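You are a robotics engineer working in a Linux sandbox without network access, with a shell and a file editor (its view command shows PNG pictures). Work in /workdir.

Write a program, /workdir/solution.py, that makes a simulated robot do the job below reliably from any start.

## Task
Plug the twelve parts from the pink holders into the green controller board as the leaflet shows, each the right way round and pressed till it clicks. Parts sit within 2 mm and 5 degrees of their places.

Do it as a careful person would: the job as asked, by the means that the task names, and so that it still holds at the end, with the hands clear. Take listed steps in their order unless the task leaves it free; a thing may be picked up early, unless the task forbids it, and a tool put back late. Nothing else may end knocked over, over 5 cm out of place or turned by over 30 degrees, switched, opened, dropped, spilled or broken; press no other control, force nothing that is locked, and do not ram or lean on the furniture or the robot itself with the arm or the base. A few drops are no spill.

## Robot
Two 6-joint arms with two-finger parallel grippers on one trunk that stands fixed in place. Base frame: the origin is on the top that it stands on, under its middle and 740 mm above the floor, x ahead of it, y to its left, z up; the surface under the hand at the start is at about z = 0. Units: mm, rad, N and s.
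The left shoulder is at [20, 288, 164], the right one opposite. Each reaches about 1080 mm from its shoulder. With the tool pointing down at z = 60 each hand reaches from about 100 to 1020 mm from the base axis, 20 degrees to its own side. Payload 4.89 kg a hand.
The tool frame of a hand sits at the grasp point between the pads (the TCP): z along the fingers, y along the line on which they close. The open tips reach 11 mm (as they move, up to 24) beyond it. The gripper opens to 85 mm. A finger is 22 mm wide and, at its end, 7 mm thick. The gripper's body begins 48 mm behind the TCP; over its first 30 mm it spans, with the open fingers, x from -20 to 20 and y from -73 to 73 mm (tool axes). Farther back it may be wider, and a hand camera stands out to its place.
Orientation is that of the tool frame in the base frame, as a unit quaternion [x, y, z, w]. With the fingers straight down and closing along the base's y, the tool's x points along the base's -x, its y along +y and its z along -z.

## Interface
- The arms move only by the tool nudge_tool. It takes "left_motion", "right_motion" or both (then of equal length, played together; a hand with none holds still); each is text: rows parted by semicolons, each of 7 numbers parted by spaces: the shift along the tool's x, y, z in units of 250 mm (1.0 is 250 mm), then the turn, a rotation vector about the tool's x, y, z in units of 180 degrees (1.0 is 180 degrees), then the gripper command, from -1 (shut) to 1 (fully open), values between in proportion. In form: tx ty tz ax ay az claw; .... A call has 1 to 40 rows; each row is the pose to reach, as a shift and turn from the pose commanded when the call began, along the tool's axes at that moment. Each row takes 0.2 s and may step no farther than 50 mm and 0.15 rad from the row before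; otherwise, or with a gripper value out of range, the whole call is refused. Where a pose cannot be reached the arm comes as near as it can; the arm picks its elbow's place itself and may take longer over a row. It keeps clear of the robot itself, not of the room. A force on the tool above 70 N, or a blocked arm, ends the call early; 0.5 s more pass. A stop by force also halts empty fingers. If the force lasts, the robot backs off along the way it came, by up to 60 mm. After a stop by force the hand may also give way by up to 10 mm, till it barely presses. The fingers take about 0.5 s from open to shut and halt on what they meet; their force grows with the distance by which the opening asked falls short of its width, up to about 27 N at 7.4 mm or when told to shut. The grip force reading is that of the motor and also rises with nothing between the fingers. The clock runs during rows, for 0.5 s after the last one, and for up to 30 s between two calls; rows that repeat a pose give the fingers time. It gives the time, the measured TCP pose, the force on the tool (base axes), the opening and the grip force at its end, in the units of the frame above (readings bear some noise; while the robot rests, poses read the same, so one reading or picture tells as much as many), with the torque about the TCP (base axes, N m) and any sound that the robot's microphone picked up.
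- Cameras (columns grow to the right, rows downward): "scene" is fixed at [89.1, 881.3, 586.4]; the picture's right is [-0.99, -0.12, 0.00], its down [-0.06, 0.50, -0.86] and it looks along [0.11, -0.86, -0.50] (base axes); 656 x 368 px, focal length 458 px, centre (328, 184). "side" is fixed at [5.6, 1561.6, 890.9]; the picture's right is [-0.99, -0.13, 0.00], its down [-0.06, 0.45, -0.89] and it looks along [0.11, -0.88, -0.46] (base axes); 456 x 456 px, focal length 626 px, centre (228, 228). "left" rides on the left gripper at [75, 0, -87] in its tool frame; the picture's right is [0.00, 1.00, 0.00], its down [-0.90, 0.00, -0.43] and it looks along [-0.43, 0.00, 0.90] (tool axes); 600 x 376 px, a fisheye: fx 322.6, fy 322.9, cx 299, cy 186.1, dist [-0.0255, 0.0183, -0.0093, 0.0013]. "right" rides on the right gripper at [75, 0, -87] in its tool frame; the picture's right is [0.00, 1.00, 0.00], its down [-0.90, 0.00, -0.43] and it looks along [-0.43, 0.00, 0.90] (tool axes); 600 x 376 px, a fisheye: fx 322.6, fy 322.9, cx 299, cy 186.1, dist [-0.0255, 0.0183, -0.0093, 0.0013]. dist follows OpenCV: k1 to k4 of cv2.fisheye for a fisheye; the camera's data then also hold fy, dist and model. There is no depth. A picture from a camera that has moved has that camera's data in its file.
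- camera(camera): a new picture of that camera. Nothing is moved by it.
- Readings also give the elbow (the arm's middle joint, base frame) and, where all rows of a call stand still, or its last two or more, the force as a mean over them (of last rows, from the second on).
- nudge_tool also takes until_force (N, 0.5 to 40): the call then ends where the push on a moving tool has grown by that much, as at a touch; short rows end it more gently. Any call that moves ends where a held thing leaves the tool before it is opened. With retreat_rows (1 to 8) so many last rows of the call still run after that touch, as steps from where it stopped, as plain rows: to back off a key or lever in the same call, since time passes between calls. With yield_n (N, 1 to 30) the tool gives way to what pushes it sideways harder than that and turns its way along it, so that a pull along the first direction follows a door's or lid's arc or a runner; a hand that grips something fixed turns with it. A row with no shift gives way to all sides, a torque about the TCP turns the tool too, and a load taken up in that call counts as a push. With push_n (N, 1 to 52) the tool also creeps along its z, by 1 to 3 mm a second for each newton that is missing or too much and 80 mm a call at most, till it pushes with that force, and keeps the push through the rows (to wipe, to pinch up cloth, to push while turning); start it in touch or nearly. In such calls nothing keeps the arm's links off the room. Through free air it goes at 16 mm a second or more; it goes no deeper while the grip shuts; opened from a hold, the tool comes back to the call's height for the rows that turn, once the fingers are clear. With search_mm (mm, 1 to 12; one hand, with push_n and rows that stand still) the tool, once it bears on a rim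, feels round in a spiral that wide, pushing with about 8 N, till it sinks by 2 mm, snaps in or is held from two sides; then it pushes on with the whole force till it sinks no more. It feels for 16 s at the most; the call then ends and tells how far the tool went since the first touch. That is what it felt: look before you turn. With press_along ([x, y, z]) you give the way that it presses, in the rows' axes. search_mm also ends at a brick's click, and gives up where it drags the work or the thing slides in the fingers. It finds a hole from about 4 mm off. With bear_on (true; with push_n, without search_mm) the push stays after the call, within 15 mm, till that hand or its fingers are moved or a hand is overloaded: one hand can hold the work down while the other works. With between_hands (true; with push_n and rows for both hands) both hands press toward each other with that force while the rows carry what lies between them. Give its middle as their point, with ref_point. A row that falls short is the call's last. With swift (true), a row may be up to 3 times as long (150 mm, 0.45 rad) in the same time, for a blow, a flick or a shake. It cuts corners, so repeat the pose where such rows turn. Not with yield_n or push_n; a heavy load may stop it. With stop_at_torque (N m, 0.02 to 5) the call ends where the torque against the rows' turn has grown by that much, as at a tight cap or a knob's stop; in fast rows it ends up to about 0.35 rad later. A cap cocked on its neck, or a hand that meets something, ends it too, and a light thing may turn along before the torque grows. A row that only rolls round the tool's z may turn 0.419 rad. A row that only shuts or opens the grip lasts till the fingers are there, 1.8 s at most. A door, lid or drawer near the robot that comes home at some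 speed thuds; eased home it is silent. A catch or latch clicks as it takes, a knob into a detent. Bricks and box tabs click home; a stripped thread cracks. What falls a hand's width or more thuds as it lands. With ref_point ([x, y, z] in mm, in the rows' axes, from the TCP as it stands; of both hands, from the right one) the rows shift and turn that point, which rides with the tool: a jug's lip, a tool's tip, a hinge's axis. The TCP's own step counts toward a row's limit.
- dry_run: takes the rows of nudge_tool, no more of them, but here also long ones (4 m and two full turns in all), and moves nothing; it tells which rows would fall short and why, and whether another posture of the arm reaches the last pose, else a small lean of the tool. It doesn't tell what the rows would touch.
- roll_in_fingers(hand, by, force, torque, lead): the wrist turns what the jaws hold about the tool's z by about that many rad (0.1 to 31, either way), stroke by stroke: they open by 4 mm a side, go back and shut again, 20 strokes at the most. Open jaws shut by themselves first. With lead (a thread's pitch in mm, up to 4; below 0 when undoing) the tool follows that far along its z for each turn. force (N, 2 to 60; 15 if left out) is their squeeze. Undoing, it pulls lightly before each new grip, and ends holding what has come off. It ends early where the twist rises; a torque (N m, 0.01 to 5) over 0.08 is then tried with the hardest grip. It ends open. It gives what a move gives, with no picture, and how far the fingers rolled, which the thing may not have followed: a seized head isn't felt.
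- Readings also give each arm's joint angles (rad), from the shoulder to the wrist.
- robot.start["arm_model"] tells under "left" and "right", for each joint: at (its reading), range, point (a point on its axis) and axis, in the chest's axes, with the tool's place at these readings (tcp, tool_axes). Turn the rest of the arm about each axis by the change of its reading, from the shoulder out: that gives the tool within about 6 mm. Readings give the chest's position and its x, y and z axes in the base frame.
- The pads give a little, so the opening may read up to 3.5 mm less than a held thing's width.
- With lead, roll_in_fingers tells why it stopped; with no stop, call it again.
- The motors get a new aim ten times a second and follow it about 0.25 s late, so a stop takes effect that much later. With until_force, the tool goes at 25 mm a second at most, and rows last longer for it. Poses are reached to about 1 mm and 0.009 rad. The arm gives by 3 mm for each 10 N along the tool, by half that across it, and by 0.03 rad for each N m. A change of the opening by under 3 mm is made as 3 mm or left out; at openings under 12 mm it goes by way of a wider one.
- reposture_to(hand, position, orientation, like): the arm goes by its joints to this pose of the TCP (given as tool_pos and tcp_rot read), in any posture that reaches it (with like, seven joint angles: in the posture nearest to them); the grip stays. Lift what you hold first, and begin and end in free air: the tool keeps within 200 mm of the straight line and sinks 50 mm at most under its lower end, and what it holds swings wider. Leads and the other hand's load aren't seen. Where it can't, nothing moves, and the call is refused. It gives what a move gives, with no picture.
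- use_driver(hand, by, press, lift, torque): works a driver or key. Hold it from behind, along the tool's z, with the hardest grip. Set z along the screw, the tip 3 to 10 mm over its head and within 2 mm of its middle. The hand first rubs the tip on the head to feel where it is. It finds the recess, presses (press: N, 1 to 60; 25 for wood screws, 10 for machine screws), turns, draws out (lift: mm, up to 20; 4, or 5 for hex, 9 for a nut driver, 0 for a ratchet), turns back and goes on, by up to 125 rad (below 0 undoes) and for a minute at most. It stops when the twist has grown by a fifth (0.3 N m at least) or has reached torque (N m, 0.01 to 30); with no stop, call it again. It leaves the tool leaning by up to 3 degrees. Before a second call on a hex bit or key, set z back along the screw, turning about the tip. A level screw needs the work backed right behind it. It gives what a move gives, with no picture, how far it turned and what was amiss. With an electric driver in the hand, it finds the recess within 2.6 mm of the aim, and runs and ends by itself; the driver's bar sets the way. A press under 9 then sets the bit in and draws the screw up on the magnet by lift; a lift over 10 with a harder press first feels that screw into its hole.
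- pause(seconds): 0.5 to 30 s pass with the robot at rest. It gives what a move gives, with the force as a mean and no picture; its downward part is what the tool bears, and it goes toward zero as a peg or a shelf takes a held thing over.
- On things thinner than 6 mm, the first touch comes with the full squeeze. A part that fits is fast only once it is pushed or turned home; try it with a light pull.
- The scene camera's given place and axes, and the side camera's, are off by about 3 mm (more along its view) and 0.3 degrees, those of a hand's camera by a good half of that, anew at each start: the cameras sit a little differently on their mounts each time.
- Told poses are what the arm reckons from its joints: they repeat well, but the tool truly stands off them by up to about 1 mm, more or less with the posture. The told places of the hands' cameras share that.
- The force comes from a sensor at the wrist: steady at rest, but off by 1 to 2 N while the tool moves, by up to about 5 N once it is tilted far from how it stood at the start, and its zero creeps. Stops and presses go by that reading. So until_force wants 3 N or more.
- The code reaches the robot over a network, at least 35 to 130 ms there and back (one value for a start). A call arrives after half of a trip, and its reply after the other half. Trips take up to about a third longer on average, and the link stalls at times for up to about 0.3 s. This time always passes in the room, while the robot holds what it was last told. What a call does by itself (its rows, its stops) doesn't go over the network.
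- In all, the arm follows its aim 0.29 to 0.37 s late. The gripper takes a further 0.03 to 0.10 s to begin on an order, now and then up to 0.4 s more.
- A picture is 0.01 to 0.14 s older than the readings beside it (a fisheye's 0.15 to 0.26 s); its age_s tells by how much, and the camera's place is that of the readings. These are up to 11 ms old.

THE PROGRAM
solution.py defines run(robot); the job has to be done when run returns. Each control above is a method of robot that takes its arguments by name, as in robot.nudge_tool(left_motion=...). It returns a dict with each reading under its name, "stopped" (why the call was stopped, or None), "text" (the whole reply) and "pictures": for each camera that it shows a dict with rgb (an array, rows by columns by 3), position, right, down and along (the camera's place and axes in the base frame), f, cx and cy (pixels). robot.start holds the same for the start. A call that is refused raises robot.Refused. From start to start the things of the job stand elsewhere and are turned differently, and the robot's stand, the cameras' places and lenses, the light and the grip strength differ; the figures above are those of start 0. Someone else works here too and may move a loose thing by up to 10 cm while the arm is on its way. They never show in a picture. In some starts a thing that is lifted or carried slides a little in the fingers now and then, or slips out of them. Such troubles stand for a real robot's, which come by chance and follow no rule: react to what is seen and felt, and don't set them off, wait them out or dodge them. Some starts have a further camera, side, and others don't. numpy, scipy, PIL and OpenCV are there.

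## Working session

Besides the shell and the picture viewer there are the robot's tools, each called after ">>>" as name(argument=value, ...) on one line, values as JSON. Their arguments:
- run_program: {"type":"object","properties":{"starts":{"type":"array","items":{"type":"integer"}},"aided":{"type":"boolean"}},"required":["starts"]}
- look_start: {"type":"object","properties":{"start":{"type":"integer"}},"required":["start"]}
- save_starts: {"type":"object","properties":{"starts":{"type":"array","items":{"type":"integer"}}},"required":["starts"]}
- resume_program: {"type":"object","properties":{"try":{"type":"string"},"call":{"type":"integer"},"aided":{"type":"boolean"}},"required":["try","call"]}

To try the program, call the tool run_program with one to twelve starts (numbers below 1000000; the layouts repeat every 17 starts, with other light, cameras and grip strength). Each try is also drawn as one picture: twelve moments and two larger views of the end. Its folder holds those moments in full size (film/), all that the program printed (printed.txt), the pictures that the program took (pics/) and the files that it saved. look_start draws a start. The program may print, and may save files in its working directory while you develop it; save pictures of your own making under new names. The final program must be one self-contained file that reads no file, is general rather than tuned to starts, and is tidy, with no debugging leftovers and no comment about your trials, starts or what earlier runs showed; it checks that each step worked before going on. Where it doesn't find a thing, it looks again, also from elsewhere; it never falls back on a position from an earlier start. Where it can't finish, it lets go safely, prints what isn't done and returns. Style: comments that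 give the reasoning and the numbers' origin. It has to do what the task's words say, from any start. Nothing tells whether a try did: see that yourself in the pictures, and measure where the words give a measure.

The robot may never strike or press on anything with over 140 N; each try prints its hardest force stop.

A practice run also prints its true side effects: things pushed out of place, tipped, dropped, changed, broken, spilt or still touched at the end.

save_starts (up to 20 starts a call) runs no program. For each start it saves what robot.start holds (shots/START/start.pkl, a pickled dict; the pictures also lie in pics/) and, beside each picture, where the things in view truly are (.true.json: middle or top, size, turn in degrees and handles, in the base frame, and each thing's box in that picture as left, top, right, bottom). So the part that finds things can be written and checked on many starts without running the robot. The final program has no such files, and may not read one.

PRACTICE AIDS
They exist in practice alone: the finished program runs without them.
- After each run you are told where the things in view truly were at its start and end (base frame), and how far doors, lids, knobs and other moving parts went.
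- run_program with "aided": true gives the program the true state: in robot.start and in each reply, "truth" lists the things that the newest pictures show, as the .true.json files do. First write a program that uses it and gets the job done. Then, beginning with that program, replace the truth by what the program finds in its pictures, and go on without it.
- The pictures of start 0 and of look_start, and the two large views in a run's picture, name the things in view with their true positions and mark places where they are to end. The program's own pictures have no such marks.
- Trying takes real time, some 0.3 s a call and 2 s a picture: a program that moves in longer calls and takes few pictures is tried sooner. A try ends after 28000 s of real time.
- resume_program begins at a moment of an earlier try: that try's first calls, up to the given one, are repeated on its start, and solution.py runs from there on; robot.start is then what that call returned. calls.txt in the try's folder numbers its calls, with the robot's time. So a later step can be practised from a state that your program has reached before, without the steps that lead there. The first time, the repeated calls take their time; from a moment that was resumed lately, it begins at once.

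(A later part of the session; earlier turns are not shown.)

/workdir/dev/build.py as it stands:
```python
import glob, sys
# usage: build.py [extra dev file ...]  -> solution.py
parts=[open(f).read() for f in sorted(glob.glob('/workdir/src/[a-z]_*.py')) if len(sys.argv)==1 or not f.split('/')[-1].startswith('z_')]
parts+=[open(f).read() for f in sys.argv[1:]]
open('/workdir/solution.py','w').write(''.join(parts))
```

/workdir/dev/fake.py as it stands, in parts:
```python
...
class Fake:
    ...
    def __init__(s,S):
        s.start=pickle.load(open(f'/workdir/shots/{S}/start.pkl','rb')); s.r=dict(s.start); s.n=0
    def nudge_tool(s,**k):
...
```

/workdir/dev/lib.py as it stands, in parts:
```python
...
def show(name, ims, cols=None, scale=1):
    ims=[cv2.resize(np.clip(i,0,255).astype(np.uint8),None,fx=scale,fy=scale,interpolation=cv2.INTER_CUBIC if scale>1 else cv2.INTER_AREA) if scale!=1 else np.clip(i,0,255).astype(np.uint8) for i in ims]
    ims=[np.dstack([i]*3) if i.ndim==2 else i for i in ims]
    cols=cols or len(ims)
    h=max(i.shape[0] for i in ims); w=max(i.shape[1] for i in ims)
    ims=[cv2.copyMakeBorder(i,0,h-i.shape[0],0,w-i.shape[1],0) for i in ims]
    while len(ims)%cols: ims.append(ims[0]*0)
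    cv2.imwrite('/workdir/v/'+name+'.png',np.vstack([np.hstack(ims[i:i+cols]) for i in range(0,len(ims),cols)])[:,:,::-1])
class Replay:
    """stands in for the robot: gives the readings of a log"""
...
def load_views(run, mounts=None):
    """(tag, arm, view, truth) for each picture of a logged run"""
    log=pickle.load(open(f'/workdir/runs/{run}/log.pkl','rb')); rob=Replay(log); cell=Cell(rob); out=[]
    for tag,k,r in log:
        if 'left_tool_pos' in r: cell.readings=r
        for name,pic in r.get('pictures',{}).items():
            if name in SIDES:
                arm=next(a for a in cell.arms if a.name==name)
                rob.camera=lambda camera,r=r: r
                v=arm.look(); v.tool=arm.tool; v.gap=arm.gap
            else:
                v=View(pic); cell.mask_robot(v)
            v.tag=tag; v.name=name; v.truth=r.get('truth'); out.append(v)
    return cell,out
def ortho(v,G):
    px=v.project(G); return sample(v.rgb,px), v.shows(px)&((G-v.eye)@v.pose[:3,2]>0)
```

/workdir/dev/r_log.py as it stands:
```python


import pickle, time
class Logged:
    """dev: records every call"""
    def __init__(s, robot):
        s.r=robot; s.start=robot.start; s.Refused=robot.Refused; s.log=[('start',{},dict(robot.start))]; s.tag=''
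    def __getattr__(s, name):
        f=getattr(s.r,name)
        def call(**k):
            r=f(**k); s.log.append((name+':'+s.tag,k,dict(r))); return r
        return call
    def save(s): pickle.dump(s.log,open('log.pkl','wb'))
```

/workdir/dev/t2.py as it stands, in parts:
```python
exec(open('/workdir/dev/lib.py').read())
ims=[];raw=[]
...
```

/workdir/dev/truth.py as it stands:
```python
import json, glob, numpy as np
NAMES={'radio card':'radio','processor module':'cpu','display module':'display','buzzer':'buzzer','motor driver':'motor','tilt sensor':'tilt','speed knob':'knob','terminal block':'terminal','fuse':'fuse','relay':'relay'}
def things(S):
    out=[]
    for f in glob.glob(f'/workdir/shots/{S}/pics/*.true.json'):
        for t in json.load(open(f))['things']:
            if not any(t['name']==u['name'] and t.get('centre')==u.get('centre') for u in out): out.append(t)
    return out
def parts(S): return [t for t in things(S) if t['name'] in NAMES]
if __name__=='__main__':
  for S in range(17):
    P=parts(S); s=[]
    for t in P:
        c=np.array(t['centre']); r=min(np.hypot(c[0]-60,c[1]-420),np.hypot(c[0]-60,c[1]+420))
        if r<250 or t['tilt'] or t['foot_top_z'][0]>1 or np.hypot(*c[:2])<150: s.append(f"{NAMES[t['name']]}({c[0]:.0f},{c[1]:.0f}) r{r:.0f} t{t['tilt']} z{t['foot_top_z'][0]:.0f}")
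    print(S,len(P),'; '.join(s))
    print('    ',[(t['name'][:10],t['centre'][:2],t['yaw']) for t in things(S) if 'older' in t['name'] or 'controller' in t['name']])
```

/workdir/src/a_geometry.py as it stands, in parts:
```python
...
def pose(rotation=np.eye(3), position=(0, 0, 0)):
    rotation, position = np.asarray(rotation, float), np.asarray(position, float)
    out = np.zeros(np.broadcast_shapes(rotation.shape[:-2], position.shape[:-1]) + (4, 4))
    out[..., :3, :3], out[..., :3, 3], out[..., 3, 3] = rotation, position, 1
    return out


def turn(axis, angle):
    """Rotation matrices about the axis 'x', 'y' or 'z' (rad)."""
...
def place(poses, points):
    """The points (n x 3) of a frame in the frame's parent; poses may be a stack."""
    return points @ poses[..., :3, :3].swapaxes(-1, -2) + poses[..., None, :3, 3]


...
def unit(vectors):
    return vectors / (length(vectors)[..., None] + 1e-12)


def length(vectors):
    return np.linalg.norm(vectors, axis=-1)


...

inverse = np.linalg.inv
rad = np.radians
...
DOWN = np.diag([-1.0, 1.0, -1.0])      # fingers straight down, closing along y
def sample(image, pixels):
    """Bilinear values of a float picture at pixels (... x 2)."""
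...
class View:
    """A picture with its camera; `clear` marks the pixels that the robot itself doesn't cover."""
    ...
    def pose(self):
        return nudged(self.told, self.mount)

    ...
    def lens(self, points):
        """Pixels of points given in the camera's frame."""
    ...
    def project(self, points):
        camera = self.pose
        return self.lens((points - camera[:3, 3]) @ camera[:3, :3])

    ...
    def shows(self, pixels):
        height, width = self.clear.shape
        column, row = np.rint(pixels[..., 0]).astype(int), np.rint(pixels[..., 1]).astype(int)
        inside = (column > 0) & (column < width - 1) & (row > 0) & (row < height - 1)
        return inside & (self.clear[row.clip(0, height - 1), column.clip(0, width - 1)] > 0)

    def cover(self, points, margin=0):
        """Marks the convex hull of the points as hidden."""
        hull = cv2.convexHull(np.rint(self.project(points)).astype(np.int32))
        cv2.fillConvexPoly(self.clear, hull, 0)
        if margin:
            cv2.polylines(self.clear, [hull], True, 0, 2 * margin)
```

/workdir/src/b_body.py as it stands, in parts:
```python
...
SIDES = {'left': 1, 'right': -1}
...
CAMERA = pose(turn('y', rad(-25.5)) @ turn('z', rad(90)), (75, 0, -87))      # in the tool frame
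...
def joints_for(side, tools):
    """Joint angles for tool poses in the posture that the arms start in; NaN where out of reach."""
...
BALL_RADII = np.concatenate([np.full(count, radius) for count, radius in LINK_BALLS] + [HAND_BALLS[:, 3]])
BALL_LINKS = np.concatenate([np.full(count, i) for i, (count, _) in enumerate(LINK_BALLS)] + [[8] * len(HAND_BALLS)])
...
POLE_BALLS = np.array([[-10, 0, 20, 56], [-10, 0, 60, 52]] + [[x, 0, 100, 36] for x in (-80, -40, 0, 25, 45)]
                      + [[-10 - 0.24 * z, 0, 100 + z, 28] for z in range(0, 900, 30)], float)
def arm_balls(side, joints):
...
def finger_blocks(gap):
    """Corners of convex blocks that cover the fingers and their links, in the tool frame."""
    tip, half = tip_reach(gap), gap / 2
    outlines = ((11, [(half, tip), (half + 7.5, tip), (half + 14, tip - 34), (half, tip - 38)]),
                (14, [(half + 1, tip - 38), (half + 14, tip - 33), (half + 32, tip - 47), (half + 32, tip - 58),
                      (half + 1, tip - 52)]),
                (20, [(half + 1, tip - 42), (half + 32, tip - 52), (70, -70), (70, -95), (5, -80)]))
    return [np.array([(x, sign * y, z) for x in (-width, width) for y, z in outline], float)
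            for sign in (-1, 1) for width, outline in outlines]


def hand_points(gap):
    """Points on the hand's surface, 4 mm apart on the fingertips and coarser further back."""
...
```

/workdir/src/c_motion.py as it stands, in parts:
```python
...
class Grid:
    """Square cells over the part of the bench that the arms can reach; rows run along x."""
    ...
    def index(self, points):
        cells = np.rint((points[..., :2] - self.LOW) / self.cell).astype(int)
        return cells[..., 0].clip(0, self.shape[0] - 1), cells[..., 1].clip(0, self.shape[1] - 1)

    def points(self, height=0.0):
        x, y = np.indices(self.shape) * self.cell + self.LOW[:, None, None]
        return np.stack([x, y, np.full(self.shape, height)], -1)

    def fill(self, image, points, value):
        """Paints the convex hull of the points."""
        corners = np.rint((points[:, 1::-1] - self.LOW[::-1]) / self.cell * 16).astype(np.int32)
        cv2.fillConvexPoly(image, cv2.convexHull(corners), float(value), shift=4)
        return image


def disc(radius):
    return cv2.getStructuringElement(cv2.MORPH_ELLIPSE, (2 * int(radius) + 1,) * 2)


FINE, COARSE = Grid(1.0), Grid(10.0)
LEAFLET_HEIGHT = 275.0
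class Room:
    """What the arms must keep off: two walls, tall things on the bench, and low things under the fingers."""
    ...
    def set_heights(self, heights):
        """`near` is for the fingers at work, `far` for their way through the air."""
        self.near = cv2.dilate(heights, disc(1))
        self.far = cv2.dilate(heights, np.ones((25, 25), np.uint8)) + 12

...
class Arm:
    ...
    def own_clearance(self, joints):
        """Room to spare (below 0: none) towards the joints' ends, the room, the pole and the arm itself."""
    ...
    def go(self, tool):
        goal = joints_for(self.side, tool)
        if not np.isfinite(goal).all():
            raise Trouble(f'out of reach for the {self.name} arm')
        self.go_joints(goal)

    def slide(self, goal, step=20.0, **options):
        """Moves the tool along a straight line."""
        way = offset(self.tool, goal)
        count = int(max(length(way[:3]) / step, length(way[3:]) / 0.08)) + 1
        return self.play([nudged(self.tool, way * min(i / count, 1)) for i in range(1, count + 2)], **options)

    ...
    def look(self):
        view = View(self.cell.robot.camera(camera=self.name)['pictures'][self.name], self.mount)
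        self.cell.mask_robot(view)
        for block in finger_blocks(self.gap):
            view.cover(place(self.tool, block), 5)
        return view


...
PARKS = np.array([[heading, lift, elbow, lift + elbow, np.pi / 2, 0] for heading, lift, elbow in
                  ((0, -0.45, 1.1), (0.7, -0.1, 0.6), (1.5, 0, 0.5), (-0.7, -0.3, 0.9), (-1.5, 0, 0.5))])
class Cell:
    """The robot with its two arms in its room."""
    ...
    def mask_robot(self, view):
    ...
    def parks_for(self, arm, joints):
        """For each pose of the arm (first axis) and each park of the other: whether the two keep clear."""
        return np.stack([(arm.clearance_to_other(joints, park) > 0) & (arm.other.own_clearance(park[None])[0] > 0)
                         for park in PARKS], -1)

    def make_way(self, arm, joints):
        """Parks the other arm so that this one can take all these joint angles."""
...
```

View /workdir/v/a.png

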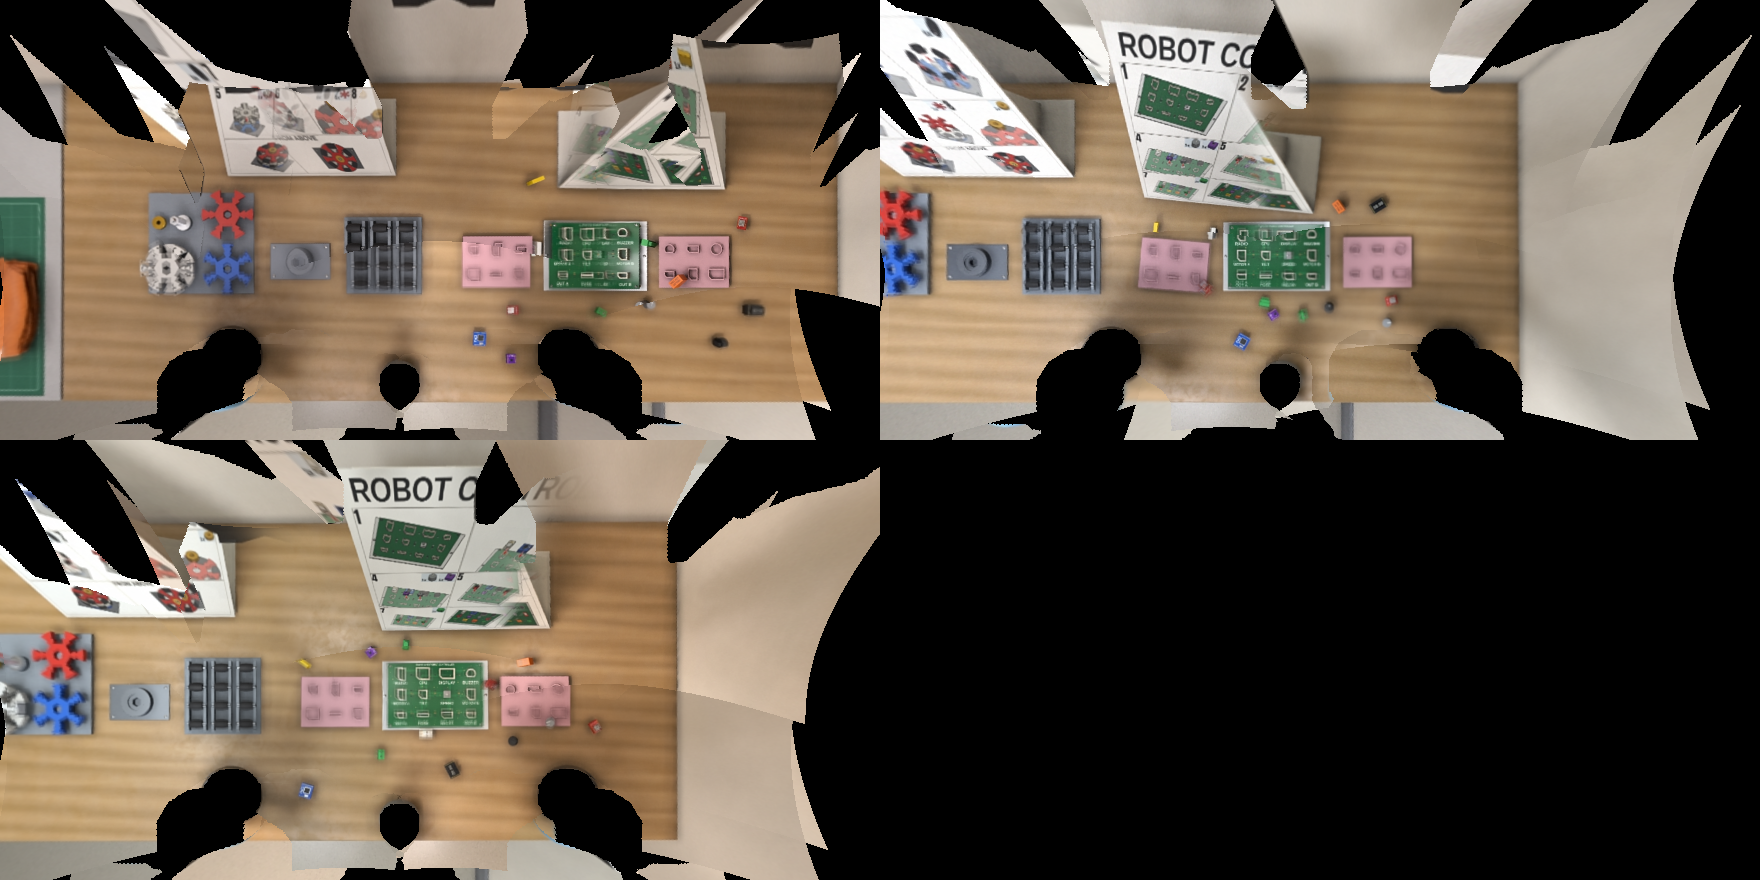

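View /workdir/v/b.png

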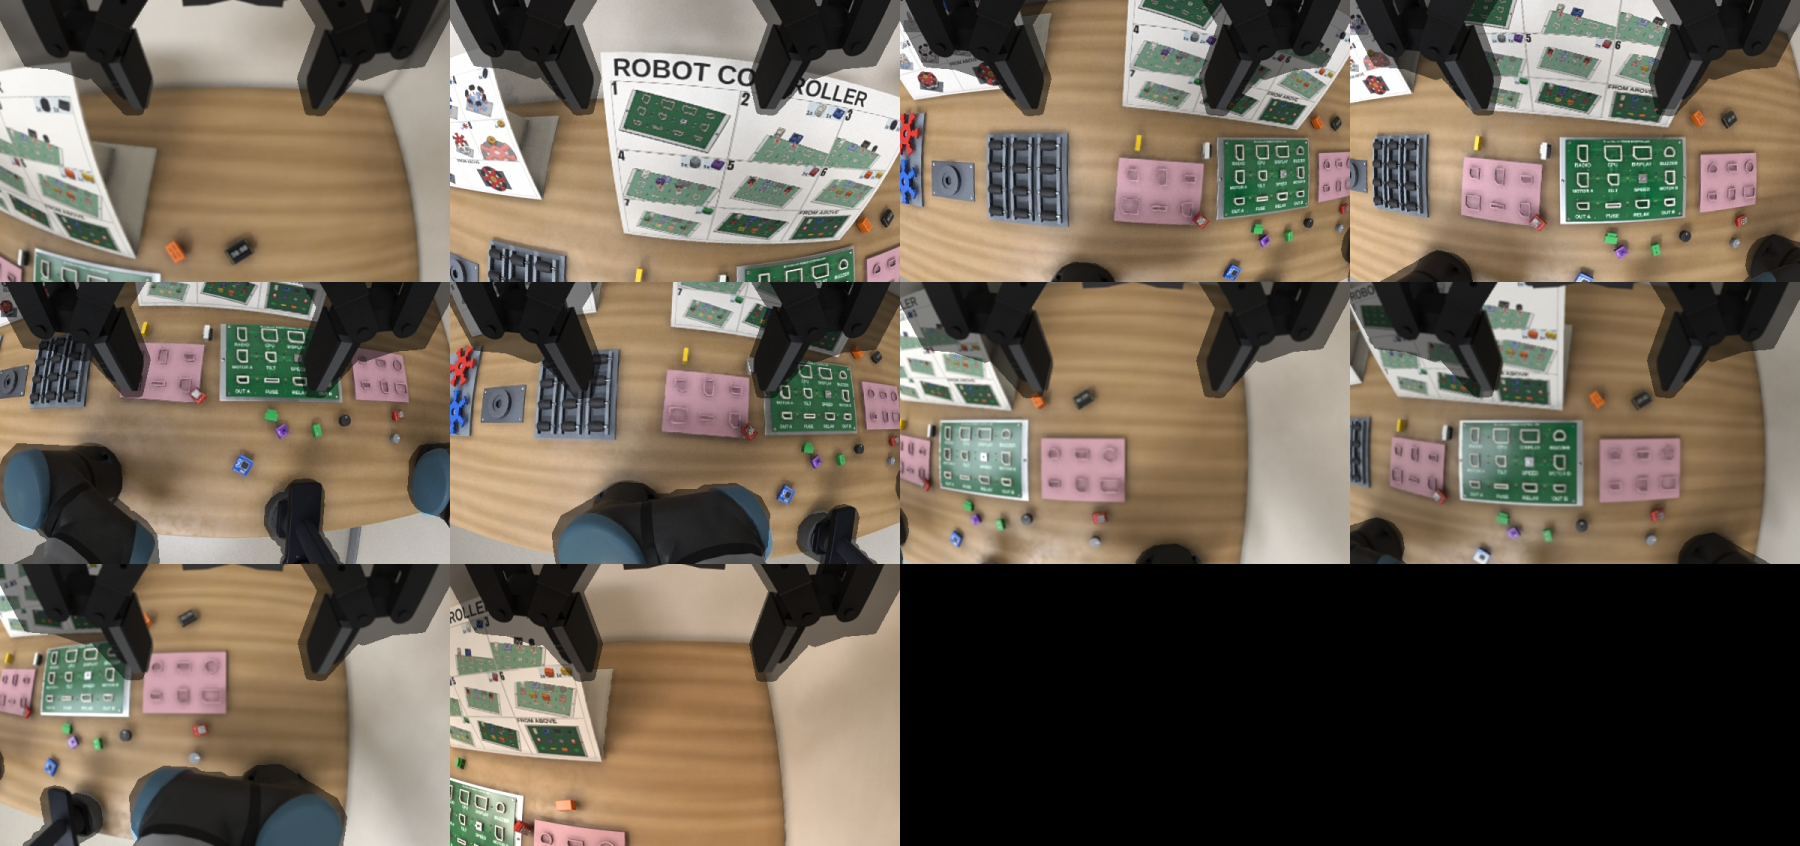

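```bash
cd /workdir; cat > dev/t3.py <<'EOF'
exec(open('/workdir/dev/lib.py').read())
def logc(rgb):
    L=np.log(rgb+4); return np.stack([L[...,0]-L[...,1],L[...,2]-L[...,1],L.mean(-1)],-1)
G=Grid(5).points(); G=G[(G[...,0]>100)&(G[...,0]<450)&(G[...,1]>-520)&(G[...,1]<400)]
for run in ('014_start2','014_start10','014_start14'):
    cell,V=load_views(run)
    for v in V:
        o,m=ortho(v,G); c=logc(o[m]); k=(c[:,0]>0.1)&(c[:,1]<-0.2)
        if k.sum()>50: print(run,v.name,k.sum(),np.median(c[k],0),np.subtract(*np.percentile(c[k],(90,10),axis=0)))
for S in range(20):
    d=pickle.load(open(f'shots/{S}/start.pkl','rb')); s=''
    for n,p in d['pictures'].items():
        v=View(p); G2=G+(150,0,0) if n in SIDES else G; o,m=ortho(v,G2); c=logc(o[m]); k=(c[:,0]>0.1)&(c[:,1]<-0.25)
        if k.sum()>50: s+=f' {n} {np.median(c[k],0)}'
    print(S,s)
EOF
python dev/t3.py
```

```text
014_start2 scene 4427 [ 0.27 -0.37  4.71] [0.04 0.08 0.24]
014_start2 right 365 [ 0.23 -0.3   4.75] [0.02 0.05 0.57]
014_start2 left 2691 [ 0.24 -0.32  4.82] [0.05 0.1  0.25]
014_start2 side 3425 [ 0.24 -0.34  4.72] [0.05 0.09 0.5 ]
014_start2 left 6476 [ 0.24 -0.33  4.8 ] [0.05 0.11 0.31]
014_start2 left 7597 [ 0.24 -0.32  4.73] [0.07 0.13 0.41]
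014_start2 left 5825 [ 0.24 -0.33  4.72] [0.06 0.11 0.41]
014_start2 left 5998 [ 0.25 -0.34  4.65] [0.04 0.11 0.28]
014_start2 right 7083 [ 0.22 -0.3   5.01] [0.06 0.11 0.42]
014_start2 right 7808 [ 0.22 -0.3   5.05] [0.07 0.12 0.44]
014_start2 right 6357 [ 0.23 -0.32  4.87] [0.06 0.11 0.44]
014_start2 right 6510 [ 0.23 -0.32  4.88] [0.05 0.1  0.4 ]
014_start10 scene 5453 [ 0.2  -0.33  4.56] [0.03 0.06 0.34]
014_start10 right 1653 [ 0.19 -0.3   4.84] [0.06 0.13 0.21]
014_start10 left 1694 [ 0.2  -0.29  4.8 ] [0.07 0.11 0.49]
014_start10 side 6725 [ 0.21 -0.29  4.58] [0.04 0.09 0.34]
014_start10 left 5557 [ 0.2  -0.3   4.73] [0.05 0.09 0.42]
014_start10 left 7492 [ 0.2  -0.3   4.79] [0.06 0.11 0.44]
014_start10 left 6174 [ 0.2  -0.31  4.69] [0.05 0.1  0.41]
014_start10 left 5357 [ 0.2  -0.31  4.7 ] [0.04 0.09 0.35]
014_start10 right 6294 [ 0.19 -0.29  4.81] [0.06 0.12 0.43]
014_start10 right 7404 [ 0.2  -0.3   4.66] [0.06 0.12 0.36]
014_start10 right 6642 [ 0.19 -0.29  4.87] [0.06 0.11 0.45]
014_start14 scene 7952 [ 0.24 -0.41  4.62] [0.05 0.09 0.34]
014_start14 right 1603 [ 0.22 -0.31  5.  ] [0.07 0.13 0.28]
014_start14 left 1492 [ 0.19 -0.34  4.9 ] [0.08 0.14 0.29]
014_start14 side 6827 [ 0.23 -0.33  4.82] [0.09 0.14 0.42]
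014_start14 left 6147 [ 0.19 -0.34  4.85] [0.05 0.09 0.3 ]
014_start14 left 7684 [ 0.19 -0.33  4.87] [0.07 0.12 0.36]
014_start14 left 6292 [ 0.19 -0.34  4.81] [0.07 0.12 0.43]
014_start14 left 5554 [ 0.2  -0.35  4.77] [0.05 0.1  0.29]
014_start14 right 7563 [ 0.24 -0.33  4.98] [0.09 0.15 0.47]
014_start14 right 8075 [ 0.24 -0.34  4.9 ] [0.09 0.16 0.48]
014_start14 right 6206 [ 0.25 -0.35  4.9 ] [0.09 0.15 0.47]
014_start14 right 7148 [ 0.24 -0.34  4.87] [0.08 0.14 0.46]
0  scene [ 0.16 -0.29  4.41] right [ 0.23 -0.3   4.66] left [ 0.23 -0.33  4.58] side [ 0.22 -0.32  4.52]
1  scene [ 0.24 -0.36  4.45] right [ 0.21 -0.3   4.73] left [ 0.24 -0.35  4.73] side [ 0.21 -0.38  4.43]
2  scene [ 0.27 -0.37  4.71] right [ 0.23 -0.3   4.77] left [ 0.25 -0.34  4.78] side [ 0.24 -0.34  4.73]
3  scene [ 0.27 -0.36  4.58] right [ 0.22 -0.34  4.63] left [ 0.26 -0.37  4.82] side [ 0.3  -0.38  4.66]
4  scene [ 0.25 -0.3   4.43] right [ 0.26 -0.29  4.45] left [ 0.21 -0.28  4.61] side [ 0.2  -0.28  4.5 ]
5  scene [ 0.26 -0.37  4.29] right [ 0.2  -0.33  4.36] left [ 0.24 -0.33  4.54] side [ 0.22 -0.33  4.4 ]
6  scene [ 0.18 -0.32  4.73] right [ 0.19 -0.29  4.79] left [ 0.18 -0.36  4.7 ] side [ 0.22 -0.36  4.65]
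7  scene [ 0.26 -0.37  4.33] right [ 0.22 -0.33  4.63] left [ 0.23 -0.34  4.49] side [ 0.2  -0.29  4.71]
8  scene [ 0.25 -0.41  4.28] right [ 0.24 -0.39  4.48] left [ 0.22 -0.36  4.55] side [ 0.31 -0.43  4.32]
9  scene [ 0.25 -0.39  4.48] right [ 0.27 -0.43  4.79] left [ 0.23 -0.32  5.03] side [ 0.27 -0.39  4.58]
10  scene [ 0.2  -0.33  4.55] right [ 0.2  -0.33  4.82] left [ 0.2  -0.31  4.8 ] side [ 0.21 -0.29  4.59]
11  scene [ 0.28 -0.38  4.64] right [ 0.27 -0.37  4.75] left [ 0.25 -0.36  4.77] side [ 0.2  -0.3   4.64]
12  scene [ 0.26 -0.42  4.37] right [ 0.24 -0.4   4.49] left [ 0.25 -0.35  4.49] side [ 0.3  -0.42  4.41]
13  scene [ 0.23 -0.33  4.52] right [ 0.22 -0.35  4.36] left [ 0.22 -0.29  4.77] side [ 0.2  -0.33  4.63]
14  scene [ 0.24 -0.41  4.62] right [ 0.25 -0.34  4.91] left [ 0.18 -0.33  4.91] side [ 0.23 -0.34  4.81]
15  scene [ 0.23 -0.4   4.2 ] right [ 0.23 -0.38  4.36] left [ 0.2  -0.37  4.56] side [ 0.2  -0.34  4.49]
16  scene [ 0.22 -0.31  4.67] right [ 0.22 -0.35  4.65] left [ 0.2  -0.3   4.93] side [ 0.25 -0.33  4.65]
17  scene [ 0.22 -0.36  4.37] right [ 0.22 -0.36  4.48] left [ 0.21 -0.34  4.64] side [ 0.27 -0.4   4.42]
18  scene [ 0.23 -0.34  4.36] right [ 0.23 -0.33  4.59] left [ 0.25 -0.33  4.4 ] side [ 0.2  -0.34  4.39]
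19  scene [ 0.25 -0.4   4.5 ] right [ 0.23 -0.36  4.42] left [ 0.28 -0.39  4.52] side [ 0.21 -0.36  4.54]
```

```bash
cd /workdir; python - <<'EOF'
s=open('src/b_body.py').read()
s=s.replace("""            for sign in (-1, 1) for width, outline in outlines]
""","""            for sign in (-1, 1) for width, outline in outlines] + [box((-38, -38, -100), (38, 38, -88))]
""")
open('src/b_body.py','w').write(s)
s=open('src/a_geometry.py').read()
s=s.replace("""inverse = np""","""def box(low, high):
    return np.array(list(itertools.product(*zip(low, high))), float)


inverse = np""")
open('src/a_geometry.py','w').write(s)
EOF
cat > src/d_bench.py <<'EOF'


# ---------------------------------------------------------------- the bench as a whole

# Colours are compared as (log red/green, log blue/green, log brightness): shade changes only the last.
WOOD = np.array([0.23, -0.34, 4.75])


def log_colours(rgb):
    logs = np.log(rgb + 4)
    return np.stack([logs[..., 0] - logs[..., 1], logs[..., 2] - logs[..., 1], logs.mean(-1)], -1)


def is_wood(colours):
    """Wood's hue, at the strength that its grain allows; the walls have less than half of it."""
    strength = colours[..., :2] @ WOOD[:2] / (WOOD[:2] @ WOOD[:2])
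    return (strength > 0.66) & (strength < 1.5) & (length(colours[..., :2] - strength[..., None] * WOOD[:2]) < 0.09)


def is_pink(colours):
    red, blue = colours[..., 0], colours[..., 1]
    return (red > 0.17) & (red < 0.6) & (blue > 0.02) & (blue < 0.85 * red) & (colours[..., 2] > 4.0)


def is_green(colours):
    return (colours[..., 0] < -0.15) & (colours[..., 1] < 0.0)


def regions(mask, least=0):
    """The connected parts of a mask with at least so many cells, largest first."""
    count, labels, stats, _ = cv2.connectedComponentsWithStats(mask.astype(np.uint8), connectivity=4)
    sizes = stats[:, cv2.CC_STAT_AREA]
    return [labels == i for i in sorted(range(1, count), key=lambda i: -sizes[i]) if sizes[i] >= least]


def opened(mask, radius):
    return cv2.morphologyEx(mask.astype(np.uint8), cv2.MORPH_OPEN, disc(radius)) > 0


def closed(mask, radius):
    return cv2.morphologyEx(mask.astype(np.uint8), cv2.MORPH_CLOSE, disc(radius)) > 0


# As measured in pictures: the green board and the steel plate under it (half sizes and height), and a holder.
BOARD_TOP, BOARD_HALF, PLATE_HALF = 13.2, np.array([120.0, 80.0]), np.array([129.0, 87.0])
HOLDER_TOP, HOLDER_HALF = 10.0, np.array([85.0, 62.5])
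MAP = Grid(4.0)


class Bench:
    """What all pictures so far show of the bench, cell by cell."""

    def __init__(self):
        self.seen, self.wood, self.pink, self.green = np.zeros((4,) + MAP.shape)
        self.board = None
        self.holders = []

    def add(self, view):
        for height, test, count in ((0, is_wood, self.wood), (HOLDER_TOP, is_pink, self.pink),
                                    (BOARD_TOP, is_green, self.green)):
            points = MAP.points(height)
            pixels = view.project(points)
            # Near and steep views count most.
            weight = view.shows(pixels) * (unit(view.eye - points)[..., 2] > 0.4) * (400 / length(view.eye - points)) ** 4
            count += weight * test(sample(view.colours, pixels))
        self.seen += weight

    def rectangles(self, count, half):
        """Poses of the patches of one colour that are about as large as the rectangle, the likest first."""
        found = []
        for region in regions(opened(closed(count > 0.5 * self.seen, 3), 6), 2 * half.prod() / MAP.cell ** 2):
            centre, size, angle = cv2.minAreaRect(MAP.points()[region][:, :2].astype(np.float32))
            misfit = np.abs(np.sort(size) / np.sort(2 * half) - 1).max()
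            if misfit < 0.25:
                found.append((misfit, pose(turn('z', rad(angle + 90 * (size[0] < size[1]))), (*centre, 0))))
        return [where for _, where in sorted(found, key=lambda entry: entry[0])]

    def footprint(self, where, half, grid=MAP):
        return grid.fill(np.zeros(grid.shape, np.uint8), place(where, box((*-half, 0), (*half, 0))), 1) > 0

    def update(self):
        """Sorts the cells into bare bench (with the board, the holders and small things) and the rest."""
        self.holders = self.rectangles(self.pink, HOLDER_HALF)
        flat = opened(self.wood > 0.1 * self.seen, 1)
        for where, half in [(where, HOLDER_HALF) for where in self.holders] + [(self.board, PLATE_HALF)]:
            if where is not None:
                flat |= self.footprint(where, half + 8)
        flat = regions(closed(flat, 2))[0]
        self.flat = ~opened(~flat, 7)      # what is less than 60 mm across is taken for a part

    def room(self):
        """The walls stand where the wood ends. Behind the board, what isn't bench counts as leaflet."""
        x, y = MAP.points()[:, 0, 0], MAP.points()[0, :, 1]
        back_wall = x[self.flat.sum(1) > 80 / MAP.cell].max()
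        right_wall = y[self.flat.sum(0) > 120 / MAP.cell].min()
        behind = 320 if self.board is None else self.board[0, 3] + 60
        # A leaflet leans back by 32 degrees from its lower edge; 1.8 is a little steeper than that.
        depth = np.cumsum(~self.flat & (x > behind)[:, None], 0) * MAP.cell
        tall = np.where(self.flat, 0, np.minimum(1.8 * depth, LEAFLET_HEIGHT))
        return Room(back_wall, right_wall, ndimage.maximum_filter(tall, 3)[MAP.index(COARSE.points())])


def balance(view, cast=None):
    """Gives the view its colours, with the camera's cast and exposure taken out by way of the wood.

    Returns the cast, for later views of that camera that may show little wood.
    """
    colours = log_colours(cv2.GaussianBlur(view.rgb, (0, 0), 0.7))
    some = colours[::4, ::4][view.clear[::4, ::4] > 0]
    if cast is None:
        cast = np.zeros(3)
        for _ in range(3):
            wood = some[is_wood(some - cast)]
            if len(wood) > 200:
                cast = np.median(wood, 0) - WOOD
    wood = some[is_wood(some - cast)]
    exposure = np.median(wood[:, 2]) - WOOD[2] if len(wood) > 500 else cast[2]
    view.colours = (colours - (cast[0], cast[1], exposure)).astype(np.float32)
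    return cast
EOF
cat > dev/t4.py <<'EOF'
exec(open('/workdir/dev/lib.py').read())
ims=[]
def draw(b):
    im=np.dstack([b.flat*90+160*b.pink/(b.seen+1e-9),b.flat*90+160*b.green/(b.seen+1e-9),160*b.wood/(b.seen+1e-9)]); r=b.room()
    im[MAP.index(np.array([r.back_wall,0.]))[0]]=255; im[:,MAP.index(np.array([0,r.right_wall]))[1]]=255
    return im[::-1,::-1].copy(),r
if sys.argv[1]=='start':
  for S in list(range(20)):
    d=pickle.load(open(f'shots/{S}/start.pkl','rb')); rob=Replay([(0,0,d)]); cell=Cell(rob); rob.camera=lambda camera: d; b=Bench()
    for n,p in d['pictures'].items():
        if n in SIDES: v=next(a for a in cell.arms if a.name==n).look()
        elif n=='side': continue
        else: v=View(p); cell.mask_robot(v)
        balance(v); b.add(v)
    b.update(); im,r=draw(b); ims.append(im); print(S,r.back_wall,r.right_wall,[T[:2,3] for T in b.rectangles(b.green,BOARD_HALF)])
  show('a',ims,5,0.66)
else:
  for run in sys.argv[1:]:
    cell,V=load_views(run); b=Bench(); t=time.time()
    for v in V:
        if v.name=='side': continue
        balance(v); b.add(v)
    R=b.rectangles(b.green,BOARD_HALF); b.board=R[0]; b.update(); im,r=draw(b); ims.append(im)
    print(run,r.back_wall,r.right_wall,[T[:2,[0,3]].ravel() for T in R],[T[:2,3] for T in b.holders],time.time()-t)
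  show('b',ims,3)
EOF
python dev/t4.py start; python dev/t4.py 014_start2 014_start10 014_start14
```

```text
0 690.0 -592.0 [array([249.6 ,  15.14])]
1 742.0 -692.0 [array([312., -92.])]
2 742.0 -1100.0 [array([ 310., -494.])]
3 742.0 -700.0 []
4 742.0 -688.0 [array([322., -92.])]
5 742.0 -596.0 []
6 742.0 -796.0 [array([ 310., -192.]), array([855.46,  50.69])]
7 738.0 -692.0 [array([304., -90.])]
8 690.0 -640.0 [array([258., -36.])]
9 690.0 -636.0 [array([264., -36.])]
10 738.0 -592.0 [array([304.,  10.])]
11 694.0 -560.0 [array([260.,  48.])]
12 742.0 -600.0 [array([308.,   8.])]
13 690.0 -644.0 [array([260., -32.])]
14 742.0 -692.0 [array([316., -88.])]
15 742.0 -592.0 [array([310.,  18.]), array([834.17, 179.82])]
16 742.0 -640.0 [array([308., -38.])]
17 690.0 -588.0 [array([270.,  12.])]
18 742.0 -692.0 [array([296.24, -95.68])]
19 746.0 -1096.0 [array([ 310., -500.])]
014_start2 742.0 -1100.0 [array([   0.,  308.,    1., -496.])] [array([ 294., -742.]), array([ 292., -244.])] 0.9311184883117676
014_start10 738.0 -600.0 [array([  0., 306.,   1.,   8.])] [array([ 294., -248.])] 0.8021204471588135
014_start14 742.0 -692.0 [array([  0., 310.,   1., -90.])] [array([ 296., -340.]), array([294., 158.])] 0.8518109321594238
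```

View /workdir/v/a.png

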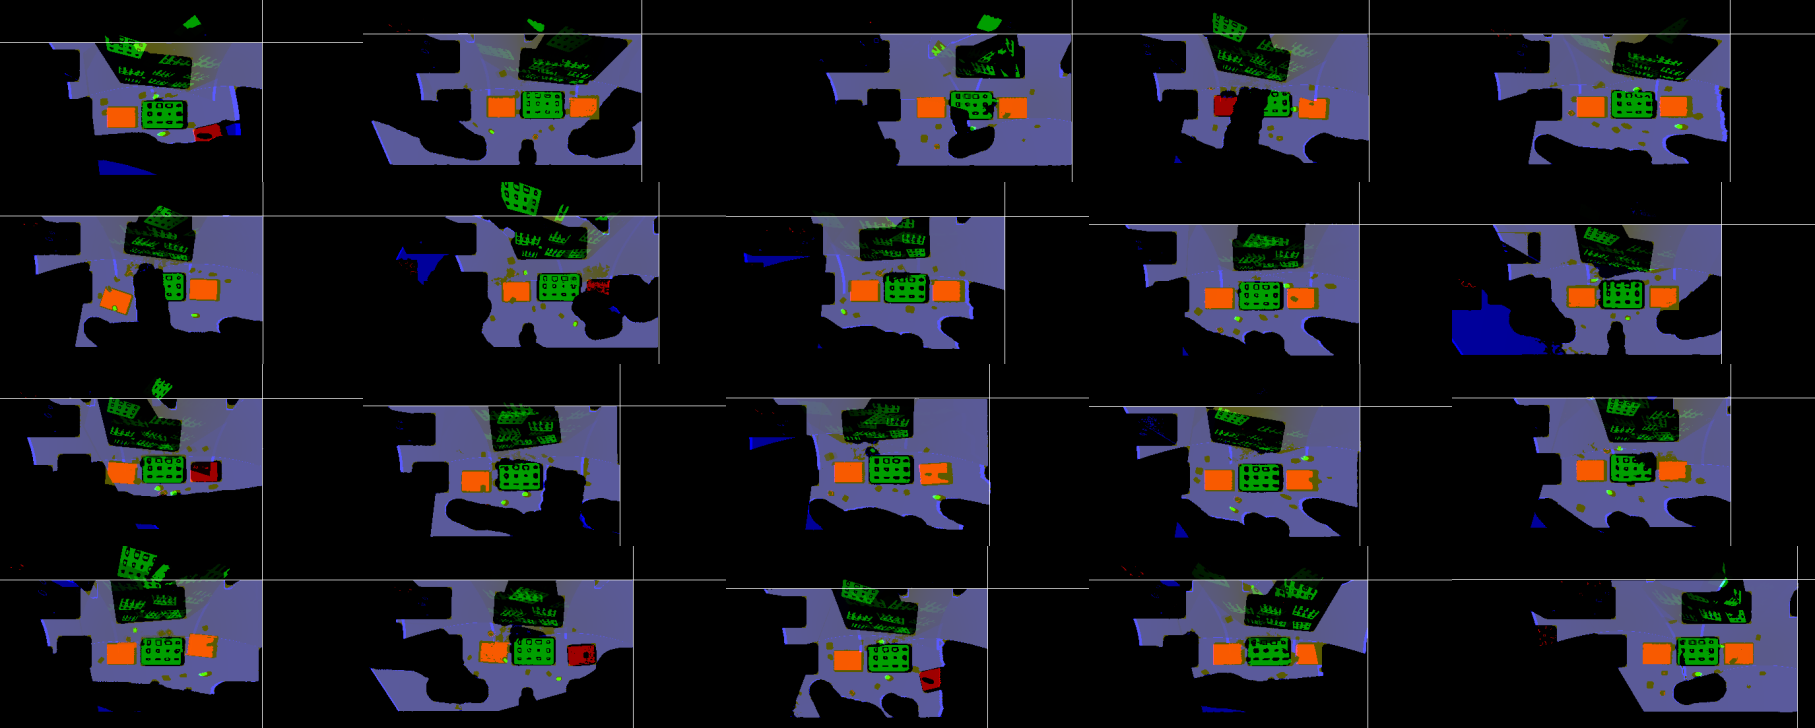

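View /workdir/v/b.png

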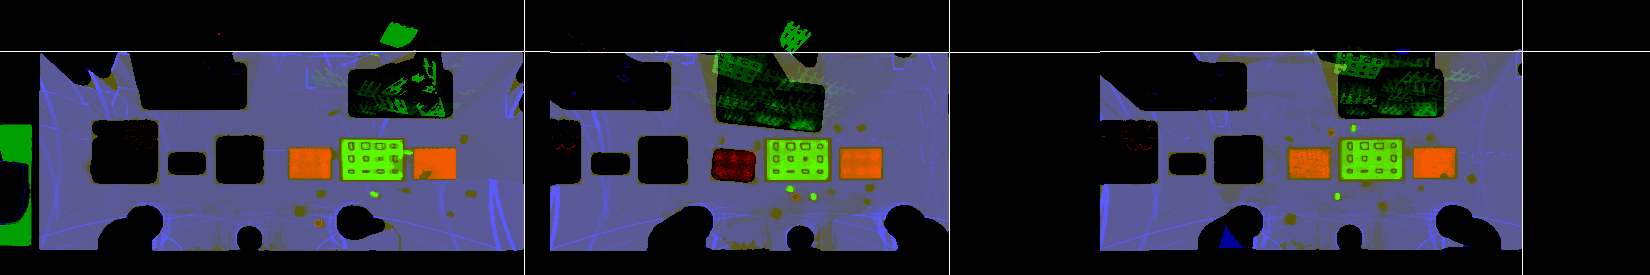

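```bash
cd /workdir; cat > dev/t3.py <<'EOF'
exec(open('/workdir/dev/lib.py').read())
import truth
for S in range(20):
    d=pickle.load(open(f'shots/{S}/start.pkl','rb')); s=''
    H=[t for t in truth.things(S) if 'holder' in t['name']]
    for n,p in d['pictures'].items():
        v=View(p); balance(v)
        for t in H[:1]:
            G=np.array(t['centre'])+np.random.uniform(-40,40,(300,3))*(1,1,0); px=v.project(G); c=sample(v.colours,px)[v.shows(px)]; c=c[(c[:,0]>.1)&(c[:,1]>-.15)]
            if len(c)>150: s+=f' {n} {np.median(c,0)}'
    print(S,s)
EOF
python dev/t3.py
```

```text
0  scene [0.31 0.06 4.98] side [0.31 0.05 4.83]
1  scene [0.3  0.04 5.04] side [0.3  0.06 5.07]
2  scene [0.31 0.05 4.93] right [0.27 0.05 5.08] side [0.3  0.03 4.9 ]
3  scene [0.28 0.06 5.1 ] side [0.29 0.06 4.99]
4 
5  scene [0.31 0.06 5.07] side [0.31 0.06 4.98]
6  scene [0.28 0.03 5.07] side [0.29 0.05 5.05]
7  scene [0.31 0.06 5.09] side [0.32 0.01 4.98]
8  scene [0.31 0.06 4.95] side [0.32 0.05 4.98]
9  scene [0.32 0.03 4.92] side [0.31 0.05 4.9 ]
10  scene [0.28 0.06 5.1 ] left [0.31 0.   4.98] side [0.3  0.03 5.09]
11  side [0.29 0.03 5.01]
12 
13 
14  scene [0.31 0.05 4.91] side [0.32 0.01 4.91]
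15  scene [0.31 0.07 5.07] side [0.3  0.04 5.03]
16  scene [0.32 0.03 4.85] side [0.3  0.06 4.89]
17  scene [0.31 0.05 4.93] side [0.3  0.04 4.97]
18  scene [0.3  0.06 5.04] side [0.31 0.05 4.81]
19  right [0.29 0.06 5.07] side [0.31 0.03 4.91]
```

```bash
cd /workdir; python - <<'EOF'
s=open('src/d_bench.py').read()
a=s.index("def is_pink"); b=s.index("def is_green")
s=s[:a]+'''def is_pink(colours):
    return (length(colours[..., :2] - PINK[:2]) < 0.13) & (colours[..., 2] > 4.2)


'''+s[b:]
s=s.replace("WOOD = np.array([0.23, -0.34, 4.75])","WOOD, PINK = np.array([0.23, -0.34, 4.75]), np.array([0.30, 0.04, 5.0])")
open('src/d_bench.py','w').write(s)
EOF
cat > src/g_looking.py <<'EOF'


# ---------------------------------------------------------------- choosing where to look from

def hidden_by_balls(eyes, points, balls, radii):
    """For each eye and point: whether one of that eye's balls lies between them."""
    rays = points - eyes[:, None]
    centres = balls - eyes[:, None]
    along = unit(rays) @ centres.swapaxes(1, 2)
    miss = (centres ** 2).sum(-1)[:, None] - along ** 2
    return ((miss < radii ** 2) & (along > 0) & (along < length(rays)[..., None])).any(-1)


def viewpoints(arm, points, distances, tilt, avoid=()):
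    """Tool poses from which the arm's camera sees the points, and their costs, the best first.

    Good is: all points in sight, near, about `tilt` off the vertical, not along the directions in `avoid`,
    and a short way for the arm.
    """
    cell, target = arm.cell, points.mean(0)
    # The target stands above the picture's middle, where the open fingers don't cover it.
    yaw, pitch, above, aside, distance = np.array(list(itertools.product(
        rad(np.arange(0, 360, 30)), rad([-30, -15, 0, 15, 30, 45]), rad([9, 21]), rad([-28, 0, 28]), distances))).T
    axes = turn('z', yaw) @ turn('y', pitch) @ DOWN
    rays = (axes @ CAMERA[:3, :3] @ turn('x', above) @ turn('y', aside))[..., 2]
    eyes = target - distance[:, None] * rays
    tools = pose(axes, eyes - axes @ CAMERA[:3, 3])
    joints = joints_for(arm.side, tools)
    cost = (3 * np.log(distance / min(distances)) + ((np.arccos(-rays[:, 2]) - tilt) / rad(22)) ** 2
            + 0.5 * length(joints - arm.joints) + 0.5 * pitch ** 2)
    for direction in avoid:
        cost += 4 * np.exp(-(length(rays - direction) / 0.5) ** 2)
    keep = np.nonzero(arm.own_clearance(joints) > 0)[0]
    keep = keep[np.argsort(cost[keep])][:500]
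    fingers = place(tools[keep], hand_points(85))
    keep = keep[(fingers[..., 2] > cell.room.far[FINE.index(fingers)]).all(-1)]
    parks = cell.parks_for(arm, joints[keep])
    keep, parks = keep[parks.any(1)], parks[parks.any(1)]
    if not len(keep):
        return []
    balls = np.concatenate([arm_balls(arm.side, joints[keep])[:, BALL_LINKS < 8],
                            arm_balls(-arm.side, PARKS[parks.argmax(1)]),
                            np.broadcast_to(POLE_BALLS[:, :3], (len(keep), len(POLE_BALLS), 3))], 1)
    radii = np.r_[BALL_RADII[BALL_LINKS < 8], BALL_RADII, POLE_BALLS[:, 3]] + 6
    in_sight = (arm.frame.shows(arm.frame.lens(place(inverse(tools[keep] @ CAMERA), points)))
                & ~hidden_by_balls(eyes[keep], points, balls, radii))
    cost = cost[keep] + 12 * (1 - in_sight.mean(1)) + 0.7 * ~parks[:, 0]
    return [(cost[i], tools[keep[i]]) for i in np.argsort(cost)[:5] if in_sight[i].mean() > 0.4]
EOF
cat > dev/r_data.py <<'EOF'
NAMES={'radio card':'radio','processor module':'cpu','display module':'display','buzzer':'buzzer','motor driver':'motor','tilt sensor':'tilt','speed knob':'knob','terminal block':'terminal','fuse':'fuse','relay':'relay'}
def run(robot):
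    robot=Logged(robot); t0=time.time()
    try:
        cell=Cell(robot); bench=Bench(); things={}
        def note(r):
            for t in r.get('truth',[]) if isinstance(r.get('truth'),list) else r.get('truth',{}).get('things',[]):
                if t['name'] in NAMES: things[(t['name'],tuple(np.round(np.array(t['centre'][:2])/8)))]=t
        note(robot.start)
        for arm in cell.arms:
            v=View(robot.start['pictures'][arm.name])
            for b in finger_blocks(85): v.cover(place(arm.tool,b),5)
            arm.frame=v; arm.cast=balance(v); bench.add(v)
        v=View(robot.start['pictures']['scene']); cell.mask_robot(v); balance(v); bench.add(v)
        bench.update(); room=bench.room(); cell.room.back_wall=room.back_wall; cell.room.right_wall=room.right_wall
        for arm in cell.arms:
            T=arm.tool; T[2,3]=max(T[2,3],350); arm.slide(T,40)
        def see(arms,points,distances,tilt,avoid=(),tag='',add=False):
            C=sorted([(c,i,T,arm) for arm in arms for i,(c,T) in enumerate(viewpoints(arm,points,distances,tilt,avoid))],key=lambda c:c[0])
            for c,_,T,arm in C[:3]:
                try:
                    cell.make_way(arm,joints_for(arm.side,T)[None]); arm.go(T)
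                except Trouble as e:
                    print(tag,arm.name,T[:3,3].round(),joints_for(arm.side,T).round(2),e,[l for l in cell.readings['text'].split('\n') if 'reach' in l or 'short' in l]); continue
                robot.tag=tag; v=arm.look(); robot.tag=''; note(robot.log[-1][2]); balance(v,arm.cast)
                if add: bench.add(v)
                return arm,v
            print(tag,'no view'); return None,None
        def patch(x,y,dx,dy): return np.array([(x+a,y+b,10) for a in np.linspace(-dx,dx,5) for b in np.linspace(-dy,dy,5)])
        def refresh():
            R=[T for T in bench.rectangles(bench.green,BOARD_HALF) if T[0,3]<600]; bench.board=R[0] if R else None
            bench.update(); cell.room=bench.room()
        y=cell.room.right_wall+600
        see(cell.arms,patch(370,y,130,300),[430,480,530],0,tag='over',add=True); refresh()
        bx,by=bench.board[:2,3]
        for arm,dys in zip(cell.arms,((340,110),(-110,-340))):
            for dx,dy in ((100,dys[0]),(100,dys[1]),(-150,dys[1]),(-150,dys[0])):
                if arm.name=='left' and by+dy<-250: arm=arm.other
                see([arm],patch(bx+dx,by+dy,110,130),[320,370,430],0,tag='survey',add=True); refresh()
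        H=np.where(bench.flat,0,45).astype(np.float32)[MAP.index(FINE.points())]
        H=np.maximum(H,30*bench.footprint(bench.board,PLATE_HALF,FINE))
        for T in bench.holders: H=np.maximum(H,16*bench.footprint(T,HOLDER_HALF,FINE))
        parts=[]
        for t in things.values():
            if all(length(np.subtract(t['centre'],u['centre']))>5 for u in parts): parts.append(t)
        for t in parts:
            H=np.maximum(H,FINE.fill(np.zeros(FINE.shape,np.float32),box((-16,-16,0),(16,16,0))+t['centre'],t['foot_top_z'][1]))
        cell.room.set_heights(H.astype(np.float32))
        for arm in cell.arms:
            avoid=[]
            for k in range(3):
                yaws=[]
                a,v=see([arm],patch(bx,by,60,90),[190,230,280,350],0 if k==0 else rad(35),avoid,tag='board')
                if v: avoid.append(unit(np.array([bx,by,10])-v.eye))
        rng=np.random.default_rng(1)
        for t in sorted(parts,key=lambda t:t['centre'][1]):
            c=np.array(t['centre'])+rng.normal(0,2,3); avoid=[]; arms=cell.arms
            for k in range(3):
                a,v=see(arms,c+box((-20,-20,-10),(20,20,12)),[125,140,160,190,230],0 if k==0 else rad(40),avoid,tag='part %s %d %d'%(NAMES[t['name']],*t['centre'][:2]))
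                if v: avoid.append(unit(c-v.eye)); arms=[a]
        print(len(parts),'parts')
    finally:
        robot.save(); print('real',round(time.time()-t0),'sim',cell.readings['time_s'])
EOF
python dev/build.py dev/r_log.py dev/r_data.py
python - <<'EOF'
s=open('/workdir/dev/fake.py').read()
s=s.replace("s.r=dict(s.start); s.n=0","import truth; s.start['truth']=truth.things(S); s.r=dict(s.start); s.n=0")
open('/workdir/dev/fake.py','w').write(s)
import pickle
l=pickle.load(open('/workdir/runs/009_start4/log.pkl','rb'))
for t,r in l:
    if 'truth' in r: print(type(r['truth']), str(r['truth'])[:300]); break
EOF
python dev/fake.py 2 10
```

```text
<class 'list'> [{'name': 'radio card', 'centre': [192.0, 146.0, 10.0], 'size': [20.0, 32.0, 19.0], 'yaw': -26.0, 'tilt': 0, 'foot_top_z': [0.0, 19.0]}, {'name': 'processor module', 'centre': [434.0, 101.0, 8.0], 'size': [34.0, 30.0, 16.0], 'yaw': 137.0, 'tilt': 0, 'foot_top_z': [0.0, 16.0]}, {'name': 'display modu
12 parts
real 11 sim 136.50000000000009
12 parts
real 12 sim 116.00000000000006
```

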